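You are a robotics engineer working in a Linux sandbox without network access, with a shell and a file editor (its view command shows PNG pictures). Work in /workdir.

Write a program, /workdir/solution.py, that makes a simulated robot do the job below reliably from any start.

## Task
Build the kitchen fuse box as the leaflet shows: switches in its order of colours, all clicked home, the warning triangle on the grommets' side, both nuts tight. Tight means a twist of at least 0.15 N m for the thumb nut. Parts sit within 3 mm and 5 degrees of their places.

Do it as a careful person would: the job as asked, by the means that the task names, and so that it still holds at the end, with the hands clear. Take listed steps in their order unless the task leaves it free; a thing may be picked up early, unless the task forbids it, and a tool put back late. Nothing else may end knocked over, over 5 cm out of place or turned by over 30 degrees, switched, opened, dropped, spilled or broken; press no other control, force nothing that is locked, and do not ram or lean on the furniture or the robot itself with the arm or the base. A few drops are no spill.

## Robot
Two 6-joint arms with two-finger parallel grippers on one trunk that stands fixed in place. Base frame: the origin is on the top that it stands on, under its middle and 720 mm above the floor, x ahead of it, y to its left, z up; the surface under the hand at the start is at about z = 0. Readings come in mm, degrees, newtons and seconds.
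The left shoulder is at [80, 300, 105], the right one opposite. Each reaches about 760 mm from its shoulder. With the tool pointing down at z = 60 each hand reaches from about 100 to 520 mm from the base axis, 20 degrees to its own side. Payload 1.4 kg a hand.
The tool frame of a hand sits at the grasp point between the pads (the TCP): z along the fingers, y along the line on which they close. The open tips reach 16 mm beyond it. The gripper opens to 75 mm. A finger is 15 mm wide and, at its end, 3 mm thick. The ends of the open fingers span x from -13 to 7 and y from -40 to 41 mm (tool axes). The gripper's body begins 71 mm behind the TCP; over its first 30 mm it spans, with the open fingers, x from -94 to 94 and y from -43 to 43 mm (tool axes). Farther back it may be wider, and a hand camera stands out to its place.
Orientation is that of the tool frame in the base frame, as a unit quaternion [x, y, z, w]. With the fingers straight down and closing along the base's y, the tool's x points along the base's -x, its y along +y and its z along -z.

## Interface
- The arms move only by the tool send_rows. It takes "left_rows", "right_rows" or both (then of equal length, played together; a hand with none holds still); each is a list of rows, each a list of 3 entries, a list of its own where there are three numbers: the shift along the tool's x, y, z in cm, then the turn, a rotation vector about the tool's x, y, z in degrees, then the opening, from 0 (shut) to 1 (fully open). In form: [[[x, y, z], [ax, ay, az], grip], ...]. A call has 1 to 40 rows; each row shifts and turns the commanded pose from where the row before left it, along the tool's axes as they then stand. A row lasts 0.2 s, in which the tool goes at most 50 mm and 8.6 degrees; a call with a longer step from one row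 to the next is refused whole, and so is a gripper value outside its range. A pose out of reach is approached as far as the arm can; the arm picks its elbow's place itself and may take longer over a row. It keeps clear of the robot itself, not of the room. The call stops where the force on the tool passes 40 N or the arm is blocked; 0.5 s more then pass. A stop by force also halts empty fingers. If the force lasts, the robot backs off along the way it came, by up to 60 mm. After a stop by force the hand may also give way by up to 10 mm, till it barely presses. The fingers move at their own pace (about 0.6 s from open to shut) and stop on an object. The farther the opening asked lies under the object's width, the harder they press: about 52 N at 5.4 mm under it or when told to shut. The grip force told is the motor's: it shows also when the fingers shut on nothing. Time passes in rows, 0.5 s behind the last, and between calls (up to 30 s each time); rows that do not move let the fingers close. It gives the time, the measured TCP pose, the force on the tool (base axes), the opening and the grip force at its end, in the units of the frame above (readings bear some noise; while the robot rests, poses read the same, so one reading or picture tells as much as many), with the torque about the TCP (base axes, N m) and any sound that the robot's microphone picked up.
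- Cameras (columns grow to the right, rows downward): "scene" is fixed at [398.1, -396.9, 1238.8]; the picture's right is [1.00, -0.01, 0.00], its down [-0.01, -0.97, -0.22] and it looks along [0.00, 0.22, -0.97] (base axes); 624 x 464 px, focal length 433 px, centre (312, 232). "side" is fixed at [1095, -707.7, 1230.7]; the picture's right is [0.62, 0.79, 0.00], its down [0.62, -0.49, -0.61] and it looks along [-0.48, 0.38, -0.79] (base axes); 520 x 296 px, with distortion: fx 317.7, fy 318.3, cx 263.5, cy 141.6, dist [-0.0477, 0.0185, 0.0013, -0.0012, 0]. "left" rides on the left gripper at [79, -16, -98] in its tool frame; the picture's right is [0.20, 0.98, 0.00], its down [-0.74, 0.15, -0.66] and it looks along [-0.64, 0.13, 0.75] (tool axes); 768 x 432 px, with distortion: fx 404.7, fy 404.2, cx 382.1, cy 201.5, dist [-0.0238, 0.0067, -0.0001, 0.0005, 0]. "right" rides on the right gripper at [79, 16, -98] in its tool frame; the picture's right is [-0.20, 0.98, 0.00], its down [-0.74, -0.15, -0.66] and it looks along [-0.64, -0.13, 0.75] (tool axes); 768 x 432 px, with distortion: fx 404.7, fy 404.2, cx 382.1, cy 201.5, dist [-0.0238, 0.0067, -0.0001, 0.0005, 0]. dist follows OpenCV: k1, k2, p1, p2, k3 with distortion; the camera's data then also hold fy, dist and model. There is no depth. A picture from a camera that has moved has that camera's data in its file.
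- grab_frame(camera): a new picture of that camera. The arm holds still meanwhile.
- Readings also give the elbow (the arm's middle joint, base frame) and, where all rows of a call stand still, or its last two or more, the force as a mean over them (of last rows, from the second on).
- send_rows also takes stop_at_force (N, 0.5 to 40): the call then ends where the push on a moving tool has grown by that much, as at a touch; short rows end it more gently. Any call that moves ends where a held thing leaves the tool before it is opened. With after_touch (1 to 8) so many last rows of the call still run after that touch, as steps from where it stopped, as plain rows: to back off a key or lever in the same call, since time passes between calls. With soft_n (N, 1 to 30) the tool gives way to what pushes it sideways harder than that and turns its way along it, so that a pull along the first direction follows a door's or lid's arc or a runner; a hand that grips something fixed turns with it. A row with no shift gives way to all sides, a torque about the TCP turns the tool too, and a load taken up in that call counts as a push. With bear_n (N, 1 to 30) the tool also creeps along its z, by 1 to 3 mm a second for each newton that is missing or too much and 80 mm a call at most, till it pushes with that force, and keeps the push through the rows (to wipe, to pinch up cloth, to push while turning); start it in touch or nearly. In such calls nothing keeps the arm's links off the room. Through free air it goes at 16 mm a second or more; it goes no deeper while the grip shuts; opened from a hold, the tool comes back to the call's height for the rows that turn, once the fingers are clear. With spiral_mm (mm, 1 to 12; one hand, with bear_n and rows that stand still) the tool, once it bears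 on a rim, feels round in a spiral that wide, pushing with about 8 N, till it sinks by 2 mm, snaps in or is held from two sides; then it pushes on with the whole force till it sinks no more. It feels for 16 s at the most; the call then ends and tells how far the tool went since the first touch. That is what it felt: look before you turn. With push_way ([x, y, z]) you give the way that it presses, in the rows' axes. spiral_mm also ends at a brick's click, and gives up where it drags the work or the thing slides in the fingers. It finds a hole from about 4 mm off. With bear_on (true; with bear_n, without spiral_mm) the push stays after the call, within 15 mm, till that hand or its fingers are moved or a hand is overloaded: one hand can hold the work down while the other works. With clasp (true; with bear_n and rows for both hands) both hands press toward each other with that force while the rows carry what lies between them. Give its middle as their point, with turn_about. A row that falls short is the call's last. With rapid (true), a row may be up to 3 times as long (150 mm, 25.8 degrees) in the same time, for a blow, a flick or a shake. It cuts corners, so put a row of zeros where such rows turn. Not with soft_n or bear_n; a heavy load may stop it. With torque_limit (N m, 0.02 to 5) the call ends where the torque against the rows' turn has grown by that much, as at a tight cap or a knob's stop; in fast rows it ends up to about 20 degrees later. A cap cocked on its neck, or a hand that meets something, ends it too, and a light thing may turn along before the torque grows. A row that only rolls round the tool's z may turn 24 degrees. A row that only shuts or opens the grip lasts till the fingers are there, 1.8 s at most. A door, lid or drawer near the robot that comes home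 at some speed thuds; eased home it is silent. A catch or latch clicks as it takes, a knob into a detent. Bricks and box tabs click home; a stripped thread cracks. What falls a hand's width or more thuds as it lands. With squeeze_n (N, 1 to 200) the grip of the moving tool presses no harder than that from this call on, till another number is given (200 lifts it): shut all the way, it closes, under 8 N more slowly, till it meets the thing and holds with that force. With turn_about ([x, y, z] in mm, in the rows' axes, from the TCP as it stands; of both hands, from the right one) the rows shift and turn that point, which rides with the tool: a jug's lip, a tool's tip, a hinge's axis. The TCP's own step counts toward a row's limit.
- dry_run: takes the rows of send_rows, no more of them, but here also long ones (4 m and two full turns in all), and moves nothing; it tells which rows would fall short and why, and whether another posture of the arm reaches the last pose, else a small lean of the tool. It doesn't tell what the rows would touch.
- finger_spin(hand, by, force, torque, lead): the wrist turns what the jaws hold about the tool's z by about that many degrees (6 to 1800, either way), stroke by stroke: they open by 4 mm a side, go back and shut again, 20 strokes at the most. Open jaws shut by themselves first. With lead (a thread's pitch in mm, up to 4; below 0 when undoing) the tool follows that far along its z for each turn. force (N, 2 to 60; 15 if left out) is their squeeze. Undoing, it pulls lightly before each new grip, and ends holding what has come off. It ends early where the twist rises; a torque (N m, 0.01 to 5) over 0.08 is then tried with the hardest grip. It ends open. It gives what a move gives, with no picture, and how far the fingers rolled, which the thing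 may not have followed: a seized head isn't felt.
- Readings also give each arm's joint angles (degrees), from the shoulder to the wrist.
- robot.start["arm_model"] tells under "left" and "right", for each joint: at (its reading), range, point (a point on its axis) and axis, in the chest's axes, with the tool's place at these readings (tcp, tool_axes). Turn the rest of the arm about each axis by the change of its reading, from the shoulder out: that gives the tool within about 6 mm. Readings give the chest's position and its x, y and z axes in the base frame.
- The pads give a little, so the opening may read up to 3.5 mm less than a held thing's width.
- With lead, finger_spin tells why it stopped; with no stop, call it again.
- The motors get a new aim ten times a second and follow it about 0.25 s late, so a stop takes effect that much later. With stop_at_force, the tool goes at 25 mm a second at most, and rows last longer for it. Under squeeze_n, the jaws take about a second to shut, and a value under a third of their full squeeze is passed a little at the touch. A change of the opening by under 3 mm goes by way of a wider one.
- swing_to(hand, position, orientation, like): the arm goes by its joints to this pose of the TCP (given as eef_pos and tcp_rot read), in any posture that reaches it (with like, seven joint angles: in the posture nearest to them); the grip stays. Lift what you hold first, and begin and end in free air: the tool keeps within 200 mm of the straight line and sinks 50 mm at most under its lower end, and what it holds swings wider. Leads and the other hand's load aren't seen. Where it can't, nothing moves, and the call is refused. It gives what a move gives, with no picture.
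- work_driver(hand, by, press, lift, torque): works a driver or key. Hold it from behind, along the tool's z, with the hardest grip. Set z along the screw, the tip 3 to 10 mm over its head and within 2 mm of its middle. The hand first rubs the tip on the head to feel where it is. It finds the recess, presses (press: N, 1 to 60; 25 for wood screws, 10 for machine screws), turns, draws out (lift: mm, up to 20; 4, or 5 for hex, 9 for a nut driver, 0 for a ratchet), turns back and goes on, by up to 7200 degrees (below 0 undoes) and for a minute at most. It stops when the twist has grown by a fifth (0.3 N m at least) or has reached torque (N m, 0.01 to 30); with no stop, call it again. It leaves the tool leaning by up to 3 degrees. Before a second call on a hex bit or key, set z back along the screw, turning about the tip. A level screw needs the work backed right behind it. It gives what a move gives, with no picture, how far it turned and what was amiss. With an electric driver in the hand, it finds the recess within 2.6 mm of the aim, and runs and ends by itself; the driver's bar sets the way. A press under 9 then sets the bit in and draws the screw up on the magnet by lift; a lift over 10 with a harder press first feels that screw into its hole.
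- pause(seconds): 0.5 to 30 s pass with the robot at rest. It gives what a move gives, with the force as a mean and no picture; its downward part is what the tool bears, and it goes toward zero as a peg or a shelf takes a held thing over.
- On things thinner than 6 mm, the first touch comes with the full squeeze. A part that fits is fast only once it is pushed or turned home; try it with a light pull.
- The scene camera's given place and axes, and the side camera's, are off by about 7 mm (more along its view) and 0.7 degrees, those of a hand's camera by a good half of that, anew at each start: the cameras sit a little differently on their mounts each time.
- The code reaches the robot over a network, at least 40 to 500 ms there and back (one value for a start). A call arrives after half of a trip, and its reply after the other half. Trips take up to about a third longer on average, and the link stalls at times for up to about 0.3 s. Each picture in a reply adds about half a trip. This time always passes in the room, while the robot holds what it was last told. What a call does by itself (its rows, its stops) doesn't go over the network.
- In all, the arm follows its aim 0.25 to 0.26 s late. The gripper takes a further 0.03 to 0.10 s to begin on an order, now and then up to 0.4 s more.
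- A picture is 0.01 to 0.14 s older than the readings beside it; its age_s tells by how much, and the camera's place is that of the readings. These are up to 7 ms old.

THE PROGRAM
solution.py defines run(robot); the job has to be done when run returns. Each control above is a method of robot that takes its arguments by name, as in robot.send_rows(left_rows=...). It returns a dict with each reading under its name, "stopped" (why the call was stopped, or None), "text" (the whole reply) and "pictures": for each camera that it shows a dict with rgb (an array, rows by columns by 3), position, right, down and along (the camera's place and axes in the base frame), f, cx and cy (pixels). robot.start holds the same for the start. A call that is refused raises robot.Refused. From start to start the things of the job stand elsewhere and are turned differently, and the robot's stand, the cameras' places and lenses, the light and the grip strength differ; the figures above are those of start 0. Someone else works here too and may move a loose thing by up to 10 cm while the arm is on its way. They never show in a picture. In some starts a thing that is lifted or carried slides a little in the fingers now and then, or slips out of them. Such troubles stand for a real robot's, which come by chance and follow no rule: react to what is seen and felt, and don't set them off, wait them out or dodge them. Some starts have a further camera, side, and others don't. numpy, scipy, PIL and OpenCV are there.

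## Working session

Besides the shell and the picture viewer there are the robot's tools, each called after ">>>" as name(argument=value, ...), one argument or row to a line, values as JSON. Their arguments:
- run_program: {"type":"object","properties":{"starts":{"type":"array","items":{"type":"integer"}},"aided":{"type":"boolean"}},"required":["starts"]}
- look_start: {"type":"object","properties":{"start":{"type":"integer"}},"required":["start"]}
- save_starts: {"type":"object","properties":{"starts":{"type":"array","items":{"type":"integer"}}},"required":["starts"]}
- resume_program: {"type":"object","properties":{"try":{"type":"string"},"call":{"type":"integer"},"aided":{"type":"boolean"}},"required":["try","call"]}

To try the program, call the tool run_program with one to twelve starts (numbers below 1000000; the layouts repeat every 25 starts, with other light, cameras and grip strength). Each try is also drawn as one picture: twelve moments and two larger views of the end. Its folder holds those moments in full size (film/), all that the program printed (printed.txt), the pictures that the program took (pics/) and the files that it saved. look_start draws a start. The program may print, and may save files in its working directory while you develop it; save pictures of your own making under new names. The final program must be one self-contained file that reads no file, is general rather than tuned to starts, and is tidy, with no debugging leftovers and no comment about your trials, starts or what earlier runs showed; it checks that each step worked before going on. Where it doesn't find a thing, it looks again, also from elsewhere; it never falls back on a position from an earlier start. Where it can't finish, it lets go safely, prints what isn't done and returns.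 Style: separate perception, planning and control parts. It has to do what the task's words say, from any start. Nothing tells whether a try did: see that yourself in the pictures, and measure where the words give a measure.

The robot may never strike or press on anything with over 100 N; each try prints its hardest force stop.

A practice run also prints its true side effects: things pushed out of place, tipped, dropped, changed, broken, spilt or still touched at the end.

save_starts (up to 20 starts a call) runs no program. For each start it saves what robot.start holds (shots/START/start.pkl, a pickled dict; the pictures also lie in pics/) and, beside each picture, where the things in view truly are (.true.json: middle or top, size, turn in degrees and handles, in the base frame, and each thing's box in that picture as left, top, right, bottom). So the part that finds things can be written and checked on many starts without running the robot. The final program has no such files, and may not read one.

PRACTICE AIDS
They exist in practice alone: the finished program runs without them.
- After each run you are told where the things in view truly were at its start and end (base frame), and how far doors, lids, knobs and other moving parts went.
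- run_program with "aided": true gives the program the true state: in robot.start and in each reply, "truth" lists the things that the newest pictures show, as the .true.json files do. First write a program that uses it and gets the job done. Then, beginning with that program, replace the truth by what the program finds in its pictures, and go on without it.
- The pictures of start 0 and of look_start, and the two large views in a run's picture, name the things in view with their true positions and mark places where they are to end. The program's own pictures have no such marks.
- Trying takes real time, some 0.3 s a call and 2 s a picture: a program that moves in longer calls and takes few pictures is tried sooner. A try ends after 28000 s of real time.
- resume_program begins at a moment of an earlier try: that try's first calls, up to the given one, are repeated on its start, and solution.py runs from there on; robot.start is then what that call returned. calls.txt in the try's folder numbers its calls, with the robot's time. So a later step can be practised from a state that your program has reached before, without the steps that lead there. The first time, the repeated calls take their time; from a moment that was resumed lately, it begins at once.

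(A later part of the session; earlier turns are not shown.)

```bash
cd /workdir; cat src/30_views.py src/35_fitting.py
```

```text
# ======================================================================================================
# Perception: pictures and the evidence in them
# ======================================================================================================


def tone(rgb):
    """Log brightness and two opponent colour values."""
    rgb = np.asarray(rgb, np.float32)
    level = rgb.mean(-1) + 8
    red, green, blue = rgb[..., 0], rgb[..., 1], rgb[..., 2]
    return np.stack([np.log(level), (red - green) / level, ((red + green) / 2 - blue) / level], -1)


def colour_misfit(seen, expected):
    """Squared, normalised distance between tones, with room for shade."""
    strength = np.linalg.norm(expected[..., 1:], axis=-1)
    along = expected[..., 1:] / (strength[..., None] + 1e-6)
    change = seen[..., 1:] - expected[..., 1:]
    radial = (change * along).sum(-1)
    across = (change ** 2).sum(-1) - radial ** 2
    light = seen[..., 0] - expected[..., 0]
    return ((radial / (0.08 + 0.22 * strength)) ** 2 + across / (0.07 + 0.08 * strength) ** 2
            + (light / np.where(light < 0, 0.5, 0.35)) ** 2)


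class View:
    """One picture with its lens, its camera's pose and its colours balanced."""

    def __init__(self, picture, gains=None):
        self.pose = frame([picture[k] for k in ('right', 'down', 'along')], picture['position'])
        self.focal = np.array([picture['f'], picture.get('fy', picture['f'])], float)
        self.centre = np.array([picture['cx'], picture['cy']], float)
        self.dist = np.array(picture.get('dist', [0] * 5), float)
        raw = np.asarray(picture['rgb'], np.float32)
        self.size = np.array(raw.shape[1::-1])
        self.gains = wood_gains(raw) if gains is None else gains
        self.rgb = raw * self.gains.astype(np.float32)

    def pixels(self, points):
        """Pixel places of points given in the camera's frame."""
        depth = np.maximum(points[..., 2], 1.0)
        x, y = points[..., 0] / depth, points[..., 1] / depth
        k1, k2, p1, p2 = self.dist[:4]
        r2 = np.minimum(x * x + y * y, 3.0)
        radial = 1 + r2 * (k1 + k2 * r2)
        bent = [x * radial + 2 * p1 * x * y + p2 * (r2 + 2 * x * x), y * radial + p1 * (r2 + 2 * y * y) + 2 * p2 * x * y]
        return np.stack(bent, -1) * self.focal + self.centre

    def project(self, points):
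        return self.pixels(apply(inverse(self.pose), points))

    def rays(self, pixels):
        matrix = np.array([[self.focal[0], 0, self.centre[0]], [0, self.focal[1], self.centre[1]], [0, 0, 1]])
        flat = cv2.undistortPoints(np.array(pixels, float).reshape(-1, 1, 2), matrix, self.dist).reshape(-1, 2)
        return unit(np.c_[flat, np.ones(len(flat))]) @ self.pose[:3, :3].T

    def on_level(self, pixels, height):
        """Where the rays through the pixels meet a level plane."""
        rays = self.rays(pixels)
        return self.pose[:3, 3] + rays * (height - self.pose[2, 3]) / np.minimum(rays[:, 2:], -0.02)

    def inside(self, pixels, margin=2):
        return ((pixels >= margin) & (pixels <= self.size - 1 - margin)).all(-1)

    def sample(self, pixels):
        """Colours at an array of rows by columns of pixel places."""
        return cv2.remap(self.rgb, pixels.astype(np.float32), None, cv2.INTER_LINEAR, borderMode=cv2.BORDER_REPLICATE)


def wood_gains(rgb):
    """Factors for the colour channels that give the table its usual colour."""
    colours = cv2.blur(rgb, (5, 5))[::4, ::4].reshape(-1, 3)
    tones = tone(colours)
    wooden = (tones[:, 1] > 0.1) & (tones[:, 1] < 0.45) & (tones[:, 2] > 0.17) & (tones[:, 2] < 0.65) & (tones[:, 0] > 3.8)
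    if wooden.sum() < 50:
        return np.ones(3)
    return np.array(WOOD) / np.median(colours[wooden], 0)


def cast(things, origin, rays):
    """Distance, colour, face normal and index of the thing that each ray meets; the table is index -1."""
    depth = np.where(rays[:, 2] < -1e-3, -(origin[2] + 8) / np.minimum(rays[:, 2], -1e-3), 1e5)
    colour = np.tile(np.array(WOOD, float), (len(rays), 1))
    normal = np.tile([0.0, 0.0, 1.0], (len(rays), 1))
    owner = np.full(len(rays), -1)
    for index, thing in enumerate(things):
        offset = thing.middle - origin
        which = np.flatnonzero(offset @ offset - np.maximum(rays @ offset, 0) ** 2 < thing.shape.radius ** 2)
        if not len(which):
            continue
        reach, face = thing.shape.cast(apply(inverse(thing.pose), origin), rays[which] @ thing.pose[:3, :3])
        hit = reach < depth[which]
        which, face = which[hit], face[hit]
        depth[which], colour[which], owner[which] = reach[hit], thing.shape.colours[face], index
        normal[which] = thing.shape.normals[face] @ thing.pose[:3, :3].T
    return depth, colour, normal, owner


def shaded(colour, normal):
    return colour * ([0.78, 0.75, 0.72] + np.abs(normal[:, 2:]) * [0.22, 0.25, 0.28])


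class Outline:
    """The visible edge points of a thing, and how well the picture fits each at offsets across the edge."""

    def __init__(self, view, thing, others, reach, limit=450):
        origin = view.pose[:3, 3]
        points, directions, first, second, smooth = thing.shape.edges
        toward = apply(inverse(thing.pose), origin) - points
        facing = np.array([(first * toward).sum(1) > 0, (second * toward).sum(1) > 0])
        keep = np.where(smooth, facing[0] != facing[1], facing.any(0))
        placed = apply(thing.pose, points)
        directions = directions @ thing.pose[:3, :3].T
        rays = unit(placed - origin)
        sideways = np.cross(rays, directions)
        keep &= view.inside(view.project(placed), 4) & (rays @ view.pose[:3, 2] > 0.3)
        keep &= np.linalg.norm(sideways, axis=1) > 0.25
        index = np.flatnonzero(keep)
        if len(index) > 2 * limit:
            index = index[np.linspace(0, len(index) - 1, 2 * limit).astype(int)]
        rays, sideways = rays[index], unit(sideways[index]) / view.focal[0]
        distance = np.linalg.norm(placed[index] - origin, axis=1)
        fan = np.concatenate([unit(rays + k * sideways) for k in (0, -1.3, 1.3, -3.5, 3.5)])
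        depth, colour, normal, owner = (a.reshape(5, len(index), *a.shape[1:]) for a in cast([thing] + others, origin, fan))
        jump = np.abs(depth[1] - depth[2]) > 5 * distance / view.focal[0] + 4
        contrast = np.abs(colour[1] - colour[2]).max(1) > 15
        crease = (normal[1] * normal[2]).sum(1) < 0.8
        covered = ((owner > 0) & (depth < distance - 8)).any(0)
        keep = (depth[0] > distance - 0.4) & ~covered & (jump | contrast | crease) & (owner[1:3] == 0).any(0)
        self.index = index[keep]
        self.points = points[self.index]
        self.weight = np.where(contrast, 1.0, 0.4)[keep]
        self.sides = [tone(shaded(colour[k][keep], normal[k][keep])) for k in (1, 2)]
        self.pixels = view.project(placed[self.index])
        tangent = unit(view.project(placed[self.index] + 0.1 * directions[self.index]) - self.pixels)
        self.normals = np.c_[-tangent[:, 1], tangent[:, 0]]
        beside = view.project(origin + 100 * (rays + sideways)[keep]) - self.pixels
        self.normals *= np.sign((self.normals * beside).sum(1))[:, None]
        self.reach = int(reach)
        if len(self.index):
            self._measure(view, tangent)

    def __len__(self):
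        return len(self.index)

    def _measure(self, view, tangent):
        offsets = np.arange(-self.reach - 3, self.reach + 4)
        line = self.pixels[:, None] + offsets[None, :, None] * self.normals[:, None]
        profile = sum(view.sample(line + k * tangent[:, None]) for k in (-1.5, 0, 1.5)) / 3
        slope = np.linalg.norm(profile[:, 3:-1] - profile[:, 1:-3], axis=2)
        left, here, right = slope[:, :-2], slope[:, 1:-1], slope[:, 2:]
        before, after = tone(profile[:, 1:-5]), tone(profile[:, 5:-1])
        strength = here / (profile[:, 3:-3].mean(2) + 60)
        fit = strength ** 2 / (strength ** 2 + 0.1 ** 2)
        for seen, expected in zip((before, after), self.sides):
            fit *= 0.25 + 0.75 * np.exp(-colour_misfit(seen, expected[:, None]) / 6)
        step = (after - before) - (self.sides[1] - self.sides[0])[:, None]
        size = np.abs(self.sides[1] - self.sides[0])[:, None]
        fit *= 0.1 + 0.9 * np.exp(-((step / ([0.3, 0.1, 0.15] + 0.45 * size)) ** 2).sum(2) / 2)
        peak = (here >= left) & (here > right) & view.inside(line[:, 3:-3])
        self.fit = np.where(peak, fit, 0)
        self.offsets = offsets[3:-3] + np.clip(0.5 * (right - left) / np.maximum(2 * here - left - right, 1e-6), -0.5, 0.5)

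    def misses(self, view, pose):
        """How far the edge points lie along their normals from where they were, given a pose in the camera's frame."""
        return ((view.pixels(apply(pose, self.points)) - self.pixels) * self.normals).sum(1)

    def slopes(self, view, pose):
        """Change of those offsets with a twist of the thing in its own frame."""
        seen = apply(pose, self.points)
        pull = self.normals * view.focal / seen[:, 2:]
        pull = np.c_[pull, -(pull * seen[:, :2]).sum(1) / seen[:, 2]] @ pose[:3, :3]
        return np.c_[pull, np.cross(self.points, pull)]

    def match(self, misses, spread):
        """For each point the way to the edge that fits best, and the trust in it."""
        way = self.offsets - misses[:, None]
        chance = self.fit * np.exp(-0.5 * (way / spread) ** 2)
        best = chance.argmax(1)
        rows = np.arange(len(best))
        top = chance[rows, best]
        return way[rows, best], self.weight * top / (chance.sum(1) + 0.15)

    def support(self, misses, spread=1.2):
        """Share of the outline that the picture bears out."""
        chance = (self.fit * np.exp(-0.5 * ((self.offsets - misses[:, None]) / spread) ** 2)).max(1)
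        return float(self.weight @ np.minimum(chance / 0.4, 1) / self.weight.sum())


def likeness(tones, colour):
    """How much tones look like a colour, from 0 to 1."""
    return np.exp(-colour_misfit(tones, tone(np.array(colour) * [0.9, 0.88, 0.87])) / 4)


def template_search(view, shape, rests, centre, radius, screens, count=4):
    """Poses on the table near a centre at which the shape's colours fit the picture best, as (score, pose).

    The rests are the poses about the origin to try; the screens are things that may hide the shape.
    """
    origin = view.pose[:3, 3]
    placed = [apply(rest, shape.corners) for rest in rests]
    level = float(np.mean([p[:, 2].min() + p[:, 2].max() for p in placed]) / 2)
    pitch = max(shape.radius / 22, np.linalg.norm(np.r_[centre, level] - origin) / view.focal[0])
    corners = np.vstack(placed) + np.r_[centre, 0] - origin
    shadow = origin[:2] + corners[:, :2] * (level - origin[2]) / np.minimum(corners[:, 2:], -20) - centre
    half = int(min(np.abs(shadow).max(), 3 * shape.radius) / pitch) + 4
    span = int(radius / pitch) + 1

    def grid(cells):
        steps = np.arange(-cells, cells + 1) * pitch
        return np.stack(np.meshgrid(steps + centre[0], steps + centre[1], [level]), -1)[:, :, 0]

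    ground = grid(half + span)
    pixels = view.project(ground)
    tones = tone(view.sample(pixels))
    rays = unit(ground - origin).reshape(-1, 3)
    depth, _, _, owner = cast(screens, origin, rays)
    hidden = (owner >= 0) & (depth < np.linalg.norm(ground - origin, axis=2).ravel())
    shown = view.inside(pixels) & ~hidden.reshape(ground.shape[:2]) & ((ground - origin) @ view.pose[:3, 2] > 20)
    colours, labels = np.unique(shape.colours, axis=0, return_inverse=True)
    wood = likeness(tones, WOOD)
    likes = [likeness(tones, colour) for colour in colours]
    maps = [np.where(shown, like / (like + wood + 0.03), 0.3).astype(np.float32) for like in likes]
    rays = unit(grid(half) - origin).reshape(-1, 3)
    results = []
    for rest in rests:
        pose = shift(*centre) @ rest
        depth, face = shape.cast(apply(inverse(pose), origin), rays @ pose[:3, :3])
        label = np.where(np.isfinite(depth), labels[face], -1).reshape(2 * half + 1, -1)
        areas = np.bincount(label[label >= 0], minlength=len(colours))
        body = (label >= 0).astype(np.uint8)
        ring = (cv2.dilate(body, np.ones((7, 7))) - body).astype(np.float32)
        shares = np.sqrt(areas) / np.sqrt(areas).sum()
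        score = 0
        for index in np.flatnonzero(areas):
            mask = ((label == index) * shares[index] / areas[index]).astype(np.float32)
            if index == areas.argmax():
                mask -= 0.4 * ring / ring.sum()
            score = score + cv2.matchTemplate(maps[index], mask, cv2.TM_CCORR)
        row, column = np.unravel_index(score.argmax(), score.shape)
        results.append((float(score.max()), shift((column - span) * pitch, (row - span) * pitch) @ pose))
    best = []
    for score, pose in sorted(results, key=lambda result: -result[0]):
        if all(gap(pose, other)[0] > shape.radius / 4 or gap(pose, other)[1] > 16 for _, other in best):
            best.append((score, pose))
    return best[:count]

# ======================================================================================================
# Perception: fitting shapes to pictures
# ======================================================================================================


class Fit:
    """A thing's pose as a picture shows it: the twist from the expected pose, and how sure that is."""

    def __init__(self, twist, information, support, cover, size):
        self.twist, self.information, self.support, self.cover, self.size = twist, information, support, cover, size

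    @property
    def good(self):
        return self.size >= 20 and self.support > 0.3 and self.cover > 0.5 and self.support + self.cover > 1.05

    def __repr__(self):
        return f'edges {self.support:.2f} of {self.size}, colours {self.cover:.2f}'


NO_FIT = Fit(np.zeros(6), np.zeros((6, 6)), 0.0, 0.0, 0)


def colour_cover(view, thing, others):
    """Share of the thing's visible faces that show its colours, small faces counting for more."""
    pixels = view.project(apply(thing.pose, thing.shape.corners))
    low, high = np.maximum(pixels.min(0), 2), np.minimum(pixels.max(0), view.size - 3)
    if (high <= low).any():
        return 0.0
    step = max(1.0, np.sqrt(np.prod(high - low) / 1500))
    grid = np.stack(np.meshgrid(np.arange(low[0], high[0], step), np.arange(low[1], high[1], step)), -1)
    _, colour, normal, owner = cast([thing] + others, view.pose[:3, 3], view.rays(grid))
    own = owner == 0
    if own.sum() < 10:
        return 0.0
    seen = tone(view.sample(grid)).reshape(-1, 3)[own]
    misfit = colour_misfit(seen, tone(shaded(colour[own], normal[own])))
    agrees = np.exp(-(misfit / 10) ** 2) * np.where(colour_misfit(seen, tone(WOOD)) + 1 < misfit, 0.2, 1)
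    labels = np.unique(colour[own], axis=0, return_inverse=True)[1]
    weights = np.bincount(labels)[labels] ** -0.5
    return float(weights @ agrees / weights.sum())


def descend(view, outline, relative, twist, stiffness, spreads):
    """Gauss-Newton steps toward the edges in the picture, held back by a prior on the twist."""
    worth = 40 / (40 + len(outline)) / 0.5 ** 2
    for spread in spreads:
        pose = relative @ from_twist(twist)
        way, trust = outline.match(outline.misses(view, pose), spread)
        slopes = outline.slopes(view, pose)
        weighted = slopes * (trust * worth / spread ** 2)[:, None]
        information = weighted.T @ slopes
        twist = twist + np.linalg.solve(information + stiffness, weighted.T @ way - stiffness @ twist)
    return twist, information


def align(view, thing, others, prior, within=14.0):
    """Fits a thing to a picture. The prior is the covariance of its twist; within bounds the search, in pixels."""
    relative = inverse(view.pose) @ thing.pose
    stiffness = np.linalg.inv(prior)
    outline = Outline(view, thing, others, 4, 120)
    if len(outline) < 10:
        return NO_FIT
    slopes = outline.slopes(view, relative)
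    search = np.linalg.inv(stiffness + slopes.T @ slopes / len(outline) / within ** 2)
    blur = float(np.sqrt(np.mean(((slopes @ search) * slopes).sum(1))))
    twist = np.zeros(6)
    if blur > 0.8:
        outline = Outline(view, thing, others, min(3 * blur + 4, 36), 150)
        slopes = outline.slopes(view, relative)
        coarse = float(np.clip(blur / 3, 1.2, 3))
        kernel = np.exp(-0.5 * ((outline.offsets[:, None] - np.arange(-outline.reach, outline.reach + 1)[:, None]) / coarse) ** 2)
        table = np.minimum((outline.fit[:, None] * kernel).max(2), 0.5) * outline.weight[:, None]
        table[:, [0, -1]] = 0
        draws = np.random.default_rng(0).normal(size=(3000, 6)) * np.linspace(0, 1.5, 3000)[:, None]
        twists = draws @ np.linalg.cholesky(search).T
        misses = twists @ slopes.T
        cells = np.clip(np.rint(misses).astype(int) + outline.reach, 0, 2 * outline.reach)
        scores = table[np.arange(len(outline)), cells].sum(1) / outline.weight.sum() - 0.001 * (draws ** 2).sum(1)
        results = []
        for _ in range(5):
            best = scores.argmax()
            scores[np.sqrt(((misses - misses[best]) ** 2).mean(1)) < coarse] = -1
            twist = descend(view, outline, relative, twists[best], stiffness, coarse * np.array([1.3, 1, 1, 0.7]))[0]
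            twist = descend(view, outline, relative, twist, stiffness, (1.2, 1))[0]
            support = outline.support(outline.misses(view, relative @ from_twist(twist)))
            results.append((support - 0.004 * twist @ stiffness @ twist, twist))
        twist = max(results, key=lambda result: result[0])[1]
    outline = Outline(view, Thing(thing.shape, thing.pose @ from_twist(twist)), others, 5)
    if len(outline) < 10:
        return NO_FIT
    twist, information = descend(view, outline, relative, twist, stiffness, (1.6, 1.2, 1, 1))
    support = outline.support(outline.misses(view, relative @ from_twist(twist)))
    cover = colour_cover(view, Thing(thing.shape, thing.pose @ from_twist(twist)), others)
    return Fit(twist, information, support, cover, len(outline))


def spreads(across, up, tilt, yaw):
    """Standard deviations of a twist, from mm and degrees."""
    return np.r_[across, across, up, np.radians([tilt, tilt, yaw])]


class Belief:
    """Joint uncertainty of all estimates: a Kalman filter over blocks of six numbers.

    Each block has an owner with a method correct(change) that holds the estimate itself.
    """

    def __init__(self):
        self.covariance = np.zeros((0, 0))
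        self.slots = {}

    def reset(self, owner, covariance):
        """Makes the owner's error independent of all others."""
        if owner not in self.slots:
            self.slots[owner] = slice(len(self.covariance), len(self.covariance) + 6)
            self.covariance = np.pad(self.covariance, (0, 6))
        self.fade(owner, np.zeros(6))
        self.loosen(owner, covariance)

    def fade(self, owner, factors):
        slot = self.slots[owner]
        self.covariance[slot] *= factors[:, None]
        self.covariance[:, slot] *= factors

    def loosen(self, owner, covariance):
        """Adds a covariance matrix, or independent standard deviations."""
        slot = self.slots[owner]
        self.covariance[slot, slot] += covariance if np.ndim(covariance) == 2 else np.diag(np.square(covariance))

    def matrix(self, terms):
        result = np.zeros((6, len(self.covariance)))
        for owner, factor in terms:
            result[:, self.slots[owner]] += factor
        return result

    def spread(self, terms):
        """Covariance of a sum of (owner, matrix) terms."""
        matrix = self.matrix(terms)
        return matrix @ self.covariance @ matrix.T

    def rewrite(self, owner, terms):
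        """Makes the owner's error the given sum of errors, as when a part changes hands."""
        change = np.eye(len(self.covariance))
        change[self.slots[owner]] = self.matrix(terms)
        self.covariance = change @ self.covariance @ change.T

    def update(self, terms, prior, fit):
        """Takes in a fit of the twist that the terms describe."""
        link = self.covariance @ self.matrix(terms).T
        change = link @ np.linalg.solve(prior, fit.twist)
        self.covariance -= link @ fit.information @ np.linalg.solve(np.eye(6) + prior @ fit.information, link.T)
        self.covariance = (self.covariance + self.covariance.T) / 2
        for owner, slot in self.slots.items():
            owner.correct(change[slot])


class Numbers:
    """Six estimated numbers."""

    def __init__(self, belief, spread, value=0.0):
        self.value = np.zeros(6) + value
        belief.reset(self, np.array(spread, float))

    def correct(self, change):
        self.value += change


class Link:
    """An estimated pose, relative to the room, to a hand or to another link."""

    def __init__(self, belief, local, spread, parent=None):
        self.local, self.parent = local, parent
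        belief.reset(self, spread)

    def correct(self, change):
        self.local = self.local @ from_twist(change)

    @property
    def pose(self):
        return self.local if self.parent is None else self.parent.pose @ self.local

    def terms(self):
        """The error of the pose, as a twist in its own frame, in terms of the estimates' errors."""
        inherited = [] if self.parent is None else carried(self.parent.terms(), self.local)
        return inherited + [(self, np.eye(6))]


def carried(terms, relative, sign=1):
    """The same twist, in a frame that lies at a relative pose."""
    return [(owner, sign * adjoint(inverse(relative)) @ factor) for owner, factor in terms]


class Hand:
    """Where a tool truly is, given its arm's joint readings and what the pictures have taught."""

    SLACK = np.array([0.08, 0.08, 0.1, 0.15, 0.15, 0.15])

    def __init__(self, belief, start, side):
        self.belief, self.side = belief, side
        self.model = Kinematics(start, side)
        self.joints = self.model.home.copy()
        self.opening = start[side + '_grip_width']
        self.offset = Numbers(belief, [1.5, 1.5, 2, 2.5, 2.5, 3])
        self.sag = Numbers(belief, [0.001, 0.07, 0.07, 0.25, 0.25, 0.001])
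        self.slack = Numbers(belief, self.SLACK)
        # The readings are about right at the start, whatever the joints' offsets: the arm's frame is shifted to suit.
        self.base = Link(belief, np.eye(4), spreads(3.5, 3.5, 0.1, 0.01))
        cancelling = np.vstack([-self.model.tool[:3, :3] @ self.model.jacobian(self.joints)[:3], np.zeros((3, 6))])
        belief.rewrite(self.base, [(self.base, np.eye(6)), (self.offset, cancelling)])
        mount = inverse(self.model.tool) @ View(start['pictures'][side]).pose
        self.camera = Link(belief, mount, spreads(2.5, 3, 0.4, 0.4), self)

    def error(self, joints):
        """True angles less readings; for an array of postures, with the sag of the present one."""
        weight = self.model.weight(joints if np.ndim(joints) == 1 else self.joints)
        return self.offset.value + self.slack.value + self.sag.value * weight

    def pose_at(self, joints):
        return self.base.pose @ self.model.forward(joints + self.error(joints))

    @property
    def pose(self):
        return self.pose_at(self.joints)

    @property
    def shape(self):
        return hand_shape(round(self.opening, 1))

    def terms(self):
        jacobian = self.model.jacobian(self.joints + self.error(self.joints))
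        own = [(self.offset, jacobian), (self.slack, jacobian), (self.sag, jacobian * self.model.weight(self.joints))]
        return own + carried(self.base.terms(), inverse(self.base.pose) @ self.pose)

    def readings_for(self, pose):
        """The joint readings at which the tool truly has a pose, or each of an array of poses."""
        joints = self.model.solve(inverse(self.base.pose) @ pose)
        return joints - self.error(joints - self.offset.value)

    def moved_to(self, joints):
        """Takes in new readings; the farther a joint has turned, the less its slack is known."""
        kept = np.exp(-np.abs(joints - self.joints) / 12)
        self.slack.value *= kept
        self.belief.fade(self.slack, kept)
        self.belief.loosen(self.slack, self.SLACK * np.sqrt(1 - kept ** 2))
        self.joints = joints
```

```bash
cd /workdir; cat src/45_space.py src/47_transfer.py
```

```text
# ======================================================================================================
# Planning: free space and paths
# ======================================================================================================


class Space:
    """The table and the things on it, as obstacles."""

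    FAR = 30.0

    def __init__(self, things):
        self.things = []
        for thing in things:
            corners = apply(thing.pose, thing.shape.corners)
            self.things.append((thing.shape, inverse(thing.pose), corners.min(0), corners.max(0)))

    def clearance(self, poses, balls, table=True):
        """For each pose, the least distance from the obstacles of balls (x, y, z, radius) that ride with it."""
        columns, radii = np.vstack([balls.T[:3], np.ones(len(balls))], dtype=np.float32), balls[:, 3].astype(np.float32)
        points = poses[:, :3].astype(np.float32) @ columns
        lows, highs = (points - radii).min(2), (points + radii).max(2)
        result = np.minimum(lows[:, 2], self.FAR) if table else np.full(len(poses), self.FAR, np.float32)
        for shape, inward, low, high in self.things:
            near = np.flatnonzero(np.maximum(lows - high, low - highs).max(1) < result)
            if len(near):
                local = (inward @ poses[near])[:, :3].astype(np.float32) @ columns
                middle, half = (v[:, None].astype(np.float32) for v in (shape.middle, shape.high - shape.middle))
                rows, which = np.nonzero((np.abs(local - middle) - half).max(1) - radii < result[near, None])
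                if len(rows):
                    np.minimum.at(result, near[rows], shape.distance(local[rows, :, which]) - radii[which])
        return result.astype(float)


def body_clearance(model, joints, opening):
    """For an array of postures, about how far the hand is from where the robot refuses to near its own body."""
    def from_rod(start, end):
        along = (end - start)[..., None, :]
        share = np.clip(((centres - start[..., None, :]) * along).sum(-1) / (along ** 2).sum(-1), 0, 1)
        return np.linalg.norm(centres - start[..., None, :] - share[..., None] * along, axis=-1)

    tool, points, _ = model.chain(joints)
    # A ball is x, y, z, radius and the share of the opening by which it moves along y.
    pairs = [(1, 10, 6, 12, 0.5), (-10, 2, -44, 26, 0.5), (-8, 43, -55, 30, 0), (-66, 40, -64, 34, 0)]
    balls = np.array([(x, side * y, z, radius, side * share) for x, y, z, radius, share in pairs for side in (-1, 1)]
                     + [(-37, 0, -123, 38, 0), (81, 17 if model.side == 'right' else -17, -110, 27, 0)])
    centres = apply(tool, balls[:, :3]) + (np.reshape(opening, (-1, 1)) * balls[:, 4])[..., None] * tool[:, None, :3, 1]
    plate = np.linalg.norm(np.maximum(np.abs(centres - model.base + [3, 0, 0]) - [32, 104, 54], 0), axis=-1)
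    distances = [from_rod(np.array([0, 0, -50.0]), np.array([0, 0, 45.0])) - 45, plate,
                 np.linalg.norm(centres - points[:, 1:2], axis=-1) - 40, from_rod(points[:, 1], points[:, 2]) - 28]
    return (np.min(distances, 0) - balls[:, 3]).min(1)


def strain(hand, poses, opening):
    """For an array of tool poses, a cost that grows near the joints' limits and the robot's body; inf beyond them."""
    joints = hand.readings_for(poses)
    leeway = hand.model.leeway(joints)
    cost = np.full(leeway.shape, np.inf)
    reached = (leeway > 2.5) & (joints[..., 2] > 14)
    body = body_clearance(hand.model, joints[reached], np.broadcast_to(opening, cost.shape)[reached])
    stretch = np.maximum(45 - joints[reached][:, 2], 0) / 20
    cost[reached] = np.where(body > 8, (np.maximum(9 - leeway[reached], 0) / 4) ** 2 + (np.maximum(24 - body, 0) / 8) ** 2 + stretch, np.inf)
    return cost


def swept(hand, a, b):
    """How far the hand and its load move between postures, roughly."""
    first, second = hand.model.forward(a), hand.model.forward(b)
    return np.linalg.norm(first[..., :3, 3] - second[..., :3, 3], axis=-1) + 1.5 * np.abs(a - b).max(-1)


def leaned(hand, pose, limit=45):
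    """The posture for a pose, with the fingers leaning outward about the tool's point as little as reach demands."""
    axis = np.cross(unit((pose[:3, 3] - hand.model.base) * [1, 1, 0]), [0, 0, 1])
    joints = hand.readings_for(np.array([about(pose[:3, 3], turn(axis, angle)) @ pose for angle in range(0, limit + 1, 3)]))
    reached = np.flatnonzero(hand.model.leeway(joints) > 4)
    return joints[reached[0]] if len(reached) else None


def stepping_stones(hand, start, goal, spare, seed):
    """Postures above both ends of a path and high over the table, and a number of spare ones at random."""
    stones = []
    for joints in (start, goal):
        pose = hand.pose_at(joints)
        inward = unit((hand.model.base - pose[:3, 3]) * [1, 1, 0])
        for rise, back in ((15, 0), (35, 0), (65, 0), (100, 0), (135, 0), (35, 40), (80, 70), (120, 120), (70, -50)):
            stones.append(leaned(hand, shift(*(inward * back + [0, 0, rise])) @ pose))
        stones.append(leaned(hand, pose @ shift(z=-45)))
    for share, middle in itertools.product((0, 0.5, 1), ([-15, 98, 72, 90], [-5, 75, 72, 90], [10, 62, 72, 90])):
        ends = start + share * (goal - start)
        stones.append(np.r_[ends[0], middle, ends[5]])
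    stones = np.array([stone for stone in stones if stone is not None])
    random = np.random.default_rng(seed)
    pool = np.vstack([stones, start, goal])
    extra = pool[random.integers(len(pool), size=spare)] + random.normal(size=(spare, 6)) * [8, 8, 8, 10, 10, 20]
    stones = np.vstack([stones, extra])
    return stones[hand.model.leeway(stones) > 3]


def find_path(hand, space, balls, opening, goal):
    """Postures, one for each row of a call, that take the hand and its load to a goal; None where none is found.

    The path keeps a margin that grows with the distance from its ends, and it is slower where room is scarce.
    """
    def room(joints):
        poses = hand.pose_at(joints)
        return np.minimum(space.clearance(poses, balls), np.maximum(body_clearance(hand.model, joints, opening) - 2, -1))

    def needed(joints):
        return np.min([np.minimum(0.6 * own, own - 0.5) + 0.12 * swept(hand, joints, end) for own, end in zip(own_room, ends)]
                      + [np.full(len(joints), 13.0)], 0)

    def leg(a, b):
        return a + np.linspace(0, 1, int(swept(hand, a, b) / 7) + 2)[:, None] * (b - a)

    ends = np.array([hand.joints, goal])
    own_room = room(ends)
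    for spare in (0, 60, 250):
        stones = stepping_stones(hand, *ends, spare, spare)
        nodes = np.vstack([ends, stones[room(stones) > needed(stones)]])
        costs = swept(hand, nodes[:, None], nodes[None]) + 25
        checked = np.zeros(costs.shape, bool)
        for _ in range(250):
            lengths, before = dijkstra(costs, indices=0, return_predecessors=True)
            if lengths[1] > 1e5:
                break
            route = [1]
            while route[0] != 0:
                route.insert(0, before[route[0]])
            open_legs = [(i, j) for i, j in zip(route, route[1:]) if not checked[i, j]]
            if not open_legs:
                postures = np.vstack([leg(nodes[i], nodes[j]) for i, j in zip(route, route[1:])])
                return paced(hand, postures, room(postures))
            for i, j in open_legs:
                postures = leg(nodes[i], nodes[j])
                free = room(postures)
                costs[i, j] = costs[j, i] = costs[i, j] * (1 + np.maximum(25 - free, 0).mean() / 10) if (free > needed(postures)).all() else 1e6
                checked[i, j] = checked[j, i] = True
    return None


def paced(hand, postures, room):
    """A path's postures spaced out in time: slowly at its ends and corners and near obstacles."""
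    steps = swept(hand, postures[:-1], postures[1:])
    done = np.cumsum(steps)
    corners = np.r_[0, done[steps < 1e-6], done[-1]]
    speed = np.minimum(6 + 1.4 * np.maximum(room[1:], 0), 12 + 0.6 * np.abs(done[:, None] - corners).min(1))
    clock = np.r_[0, np.cumsum(np.maximum(steps / speed, np.abs(np.diff(postures, axis=0)).max(1) / 7) + 1e-6)]
    times = np.linspace(0, clock[-1], int(clock[-1]) + 2)[1:]
    return np.array([np.interp(times, clock, column) for column in postures.T]).T


# ======================================================================================================
# Planning: which hand takes a part how, and where it is set down on its way
# ======================================================================================================

LIFT = shift(z=10)
SPARES = (13, 7)
LOOSE = 5


class Move:
    """One hand brings a part with one grasp to a target: its seat (in the box's frame) or a place on the table."""

    def __init__(self, hand, grasp, way, target, cost):
        self.hand, self.grasp, self.way, self.target, self.cost = hand, grasp, way, target, cost


def crowding(room, wanted):
    """Cost of having less room than wanted; inf with next to none."""
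    return np.where(room > 0.4, 3 * (np.maximum(wanted - room, 0) / wanted) ** 2, np.inf)


def between(start, end, count):
    """Poses on the straight way from one pose to another, the end among them."""
    rotation = to_twist(inverse(start) @ end) * [0, 0, 0, 1, 1, 1]
    return np.array([shift(*(end - start)[:3, 3] * share) @ start @ from_twist(rotation * share) for share in np.linspace(0, 1, count + 1)[1:]])


def skin_balls(shape, pose=np.eye(4)):
    return np.pad(apply(pose, shape.skin), ((0, 0), (0, 1)))


def fingers_spare(space, pose, grasp):
    """How much wider than the part the fingers best open to take it at a pose, and the cost of the room left."""
    tool = pose @ grasp.pose
    tools = np.array([tool, *between(tool, tool @ grasp.back, 3), LIFT @ tool])
    costs = [crowding(space.clearance(tools, hand_hull(grasp.opening(spare)), False).min(), 7) + (SPARES[0] - spare) / 5 for spare in SPARES]
    return SPARES[np.argmin(costs)], float(min(costs))


def seat_room(space, seat, tool, width):
    """The least room of the fingers on the last stretch into a seat, where the tool has the given pose, and as they let go."""
    tools = np.array([shift(z=rise) @ tool for rise in np.linspace(0, seat.entry[-1][2, 3], 4)])
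    return min(space.clearance(tools, hand_hull(opening), False).min() for opening in (width - 2, width + LOOSE))


class Transfer:
    """Finds the cheapest chain of moves that brings a part to its seat.

    The graph's nodes are holds (a hand and a grasp) and places on the table; room is checked only along chains tried.
    """

    RELAY = 7.0

    def __init__(self, hands, space, box, seat, banned=()):
        self.hands, self.space, self.box, self.seat, self.kind = hands, space, box, seat, seat.kind
        self.holds = [(hand, grasp) for hand in hands for grasp in self.kind.grasps]
        self.tools = np.array([grasp.pose for grasp in self.kind.grasps])
        self.backs = np.array([grasp.back for grasp in self.kind.grasps])
        self.own = np.array([np.inf if hold in banned else hold[1].cost for hold in self.holds])
        self.lifting = self.own + [np.inf if grasp.weak else 0 for _, grasp in self.holds]
        self.seated = [seat.pose @ twin for twin in self.kind.twins]
        self.at_seat = np.array([self._seat_costs(pose) for pose in self.seated])
        self.places, self.at_places = [], np.zeros((0, len(self.holds)))
        self.checked = set()

    def _strain(self, variants, usable):
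        """For each hold the worst strain over variants of the tool poses, which are arrays ending in grasps by 4 by 4."""
        costs = []
        for hand in self.hands:
            cost = np.where(np.broadcast_to(usable, variants[0].shape[:-2]), 0.0, np.inf)
            openings = np.broadcast_to([grasp.opening(SPARES[0]) for grasp in self.kind.grasps], cost.shape)
            for poses in variants:
                alive = np.isfinite(cost)
                cost[alive] = np.maximum(cost[alive], strain(hand, poses[alive], openings[alive]))
            costs.append(cost)
        return np.concatenate(costs, -1)

    def _seat_costs(self, pose):
        variants = [self.box @ offset @ pose @ self.tools for offset in (np.eye(4), self.seat.entry[-1])]
        slants = np.array([grasp.slant for grasp in self.kind.grasps])
        penalty = (slants / (4 if self.seat.way == 'screw' else 60)) ** 2
        return self._strain(variants, slants < 62) + np.tile(penalty, len(self.hands))

    def _table_costs(self, poses):
        """For poses that are alike but for their place and heading on the table, the costs of all holds."""
        tools = poses[:, None] @ self.tools
        hulls = [hand_hull(grasp.opening(SPARES[0])) for grasp in self.kind.grasps]
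        heights = np.array([(hull[:, :3] @ tool[2, :3] + tool[2, 3] - hull[:, 3]).min() for tool, hull in zip(tools[0], hulls)])
        slants = np.degrees(np.arccos(np.clip(-tools[0, :, 2, 2], -1, 1)))
        extra = crowding(heights, 2.5) + (slants / 50) ** 2
        return self._strain([tools, tools @ self.backs, LIFT @ tools], np.isfinite(extra)) + np.tile(extra, len(self.hands))

    def _add_places(self, poses, limit):
        """Adds up to so many of the poses as places, where the part has room."""
        poses = poses[np.random.default_rng(0).permutation(len(poses))[:4 * limit]]
        room = self.space.clearance(poses, skin_balls(self.kind.shape), False)
        chosen = np.flatnonzero(room > 9)[:limit]
        if len(chosen):
            self.places += list(poses[chosen])
            self.at_places = np.vstack([self.at_places, self._table_costs(poses[chosen]) + (Space.FAR - room[chosen, None]) / 20])

    def _add_free_places(self, rests):
        """Places between the arms and in open ground before each, at a number of headings."""
        spots = np.array([(x, y, 0) for x in range(140, 441, 50) for y in range(-560, 561, 40)], float)
        reach = np.min([np.linalg.norm(spots - hand.model.base, axis=1) for hand in self.hands], 0)
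        room = self.space.clearance(np.array([shift(*spot) for spot in spots]), np.array([[0, 0, 5, 25.0]]), False)
        shared, open_ground = (room > 0) & (np.abs(spots[:, 1]) < 130), (room >= Space.FAR) & (spots[:, 1] % 80 == 0)
        spots = spots[(shared | open_ground) & (reach > 150) & (reach < 430)]
        for rest in rests:
            self._add_places(np.array([planar(x, y, yaw) @ rest for x, y, _ in spots for yaw in range(0, 360, 30)]), 300)

    def first_move(self, pose):
        """The first move of the best chain from a pose on the table; None where there is no chain."""
        at_start = self._table_costs(pose[None])[0]
        direct = self._search(pose, at_start + self.lifting, 0)
        if direct and direct.cost < self.RELAY + 3:
            return direct
        upright = pose[2, 2] > 0.9 and self.kind.steady[0] is self.kind.rests[0]
        self._add_free_places(self.kind.steady[:1] if upright else self.kind.steady)
        return self._search(pose, at_start + self.lifting, 3) or self._drag(pose, at_start + self.own)

    def onward_move(self, hand, grasp, seated):
        """Where a hand that holds the part already should take it; to the seat only if seated allows it."""
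        self._add_free_places(self.kind.steady)
        holding = np.array([0 if hold == (hand, grasp) else np.inf for hold in self.holds])
        return self._search(None, holding, 3, 0 if seated else 1)

    def aside_move(self, pose, away_from):
        """A move to a free place well away from a point."""
        self._add_free_places([rest for rest in self.kind.steady if rest[2, :3] @ pose[2, :3] > 0.9])
        far = np.linalg.norm(np.array(self.places)[:, :2, 3] - away_from[:2], axis=1) > 260
        self.at_places[~far] = np.inf
        return self._search(pose, self._table_costs(pose[None])[0] + self.lifting, 3, 1)

    def _drag(self, pose, at_start):
        """A short slide over the table to a place from which a chain goes on."""
        first = len(self.places)
        steps = [planar(x, y, 0) @ about(pose[:3, 3], turn('z', yaw)) @ pose for yaw in (0, -25, 25, -50, 50)
                 for x, y in itertools.product(range(-150, 151, 30), repeat=2)]
        self._add_places(np.array(steps), 400)
        balls = skin_balls(self.kind.shape)
        least = min(5, self.space.clearance(pose[None], balls, False)[0] - 1)
        barred = np.zeros(self.at_places.shape)
        barred[:first] = np.inf
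        barred[first:] += np.array([[sum(gap(pose, place)) / 60] for place in self.places[first:]]).reshape(-1, 1)
        for _ in range(300):
            move = self._search(pose, at_start, 3, 1, barred)
            if move is None:
                return None
            index, hold = next(i for i, place in enumerate(self.places) if place is move.target), self.holds.index((move.hand, move.grasp))
            poses = between(pose, move.target, 16)
            tools = poses @ move.grasp.pose
            if self.space.clearance(poses, balls, False).min() < least:
                barred[index] = np.inf
            elif self.space.clearance(tools, hand_hull(move.grasp.width), False).min() < 2 or np.isinf(strain(move.hand, tools, move.grasp.width)).any():
                barred[index, hold] = np.inf
            else:
                return Move(move.hand, move.grasp, 'drag', move.target, move.cost)
        return None

    def _search(self, pose, at_start, most, least=0, first_leg=0.0):
        """The first move of the cheapest chain with so many stops at most and least; first_leg adds to the first stop's costs."""
        count, at_start, started = len(self.tools), at_start.copy(), set()
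        for _ in range(3000):
            total, links = self._cheapest(at_start, most if self.places else 0, least, first_leg)
            if not links:
                return None
            fresh = [link for link in links if (*link[:2], link[2] % count) not in self.checked | started]
            if not fresh:
                (_, _, hold), (where, index, _) = links[:2]
                return Move(*self.holds[hold], where, (self.seated if where == 'seat' else self.places)[index], total)
            where, index, hold = fresh[0]
            (started if where == 'start' else self.checked).add((where, index, hold % count))
            grasp, alike = self.holds[hold][1], slice(hold % count, None, count)
            if where == 'seat':
                room = seat_room(self.space, self.seat, self.box @ self.seated[index] @ grasp.pose, grasp.width)
                self.at_seat[index, alike] += crowding(room, 3)
            elif where == 'place':
                self.at_places[index, alike] += fingers_spare(self.space, self.places[index], grasp)[1]
            elif pose is not None:
                at_start[alike] += fingers_spare(self.space, pose, grasp)[1]
        return None

    def _cheapest(self, at_start, most, least, first_leg):
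        """Total cost and links (where, index, hold) of the cheapest chain; no links where there is none."""
        onward = self.at_seat.min(0)
        totals, steps = [at_start + onward + (np.inf if least else 0)], []
        for stops in range(most):
            if min(total.min() for total in totals) < (stops + 1) * self.RELAY:
                break
            usable = np.flatnonzero(np.isfinite(onward + self.lifting))
            if not len(usable):
                break
            taking = self.at_places[:, usable] + (onward + self.lifting)[usable]
            leaving = self.at_places + taking.min(1, keepdims=True) + self.RELAY
            steps.append((leaving, usable[taking.argmin(1)]))
            onward = leaving.min(0)
            totals.append(at_start + ((leaving + first_leg).min(0) if np.ndim(first_leg) else onward))
        stops, hold = np.unravel_index(np.argmin(totals), np.shape(totals))
        if np.isinf(totals[stops][hold]):
            return np.inf, []
        total, links = float(totals[stops][hold]), [('start', 0, hold)]
        for leaving, taken in steps[:stops][::-1]:
            place = (leaving[:, hold] + (first_leg[:, hold] if np.ndim(first_leg) and len(links) == 1 else 0)).argmin()
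            links += [('place', place, hold), ('place', place, taken[place])]
            hold = taken[place]
        return total, links + [('seat', self.at_seat[:, hold].argmin(), hold)]
```

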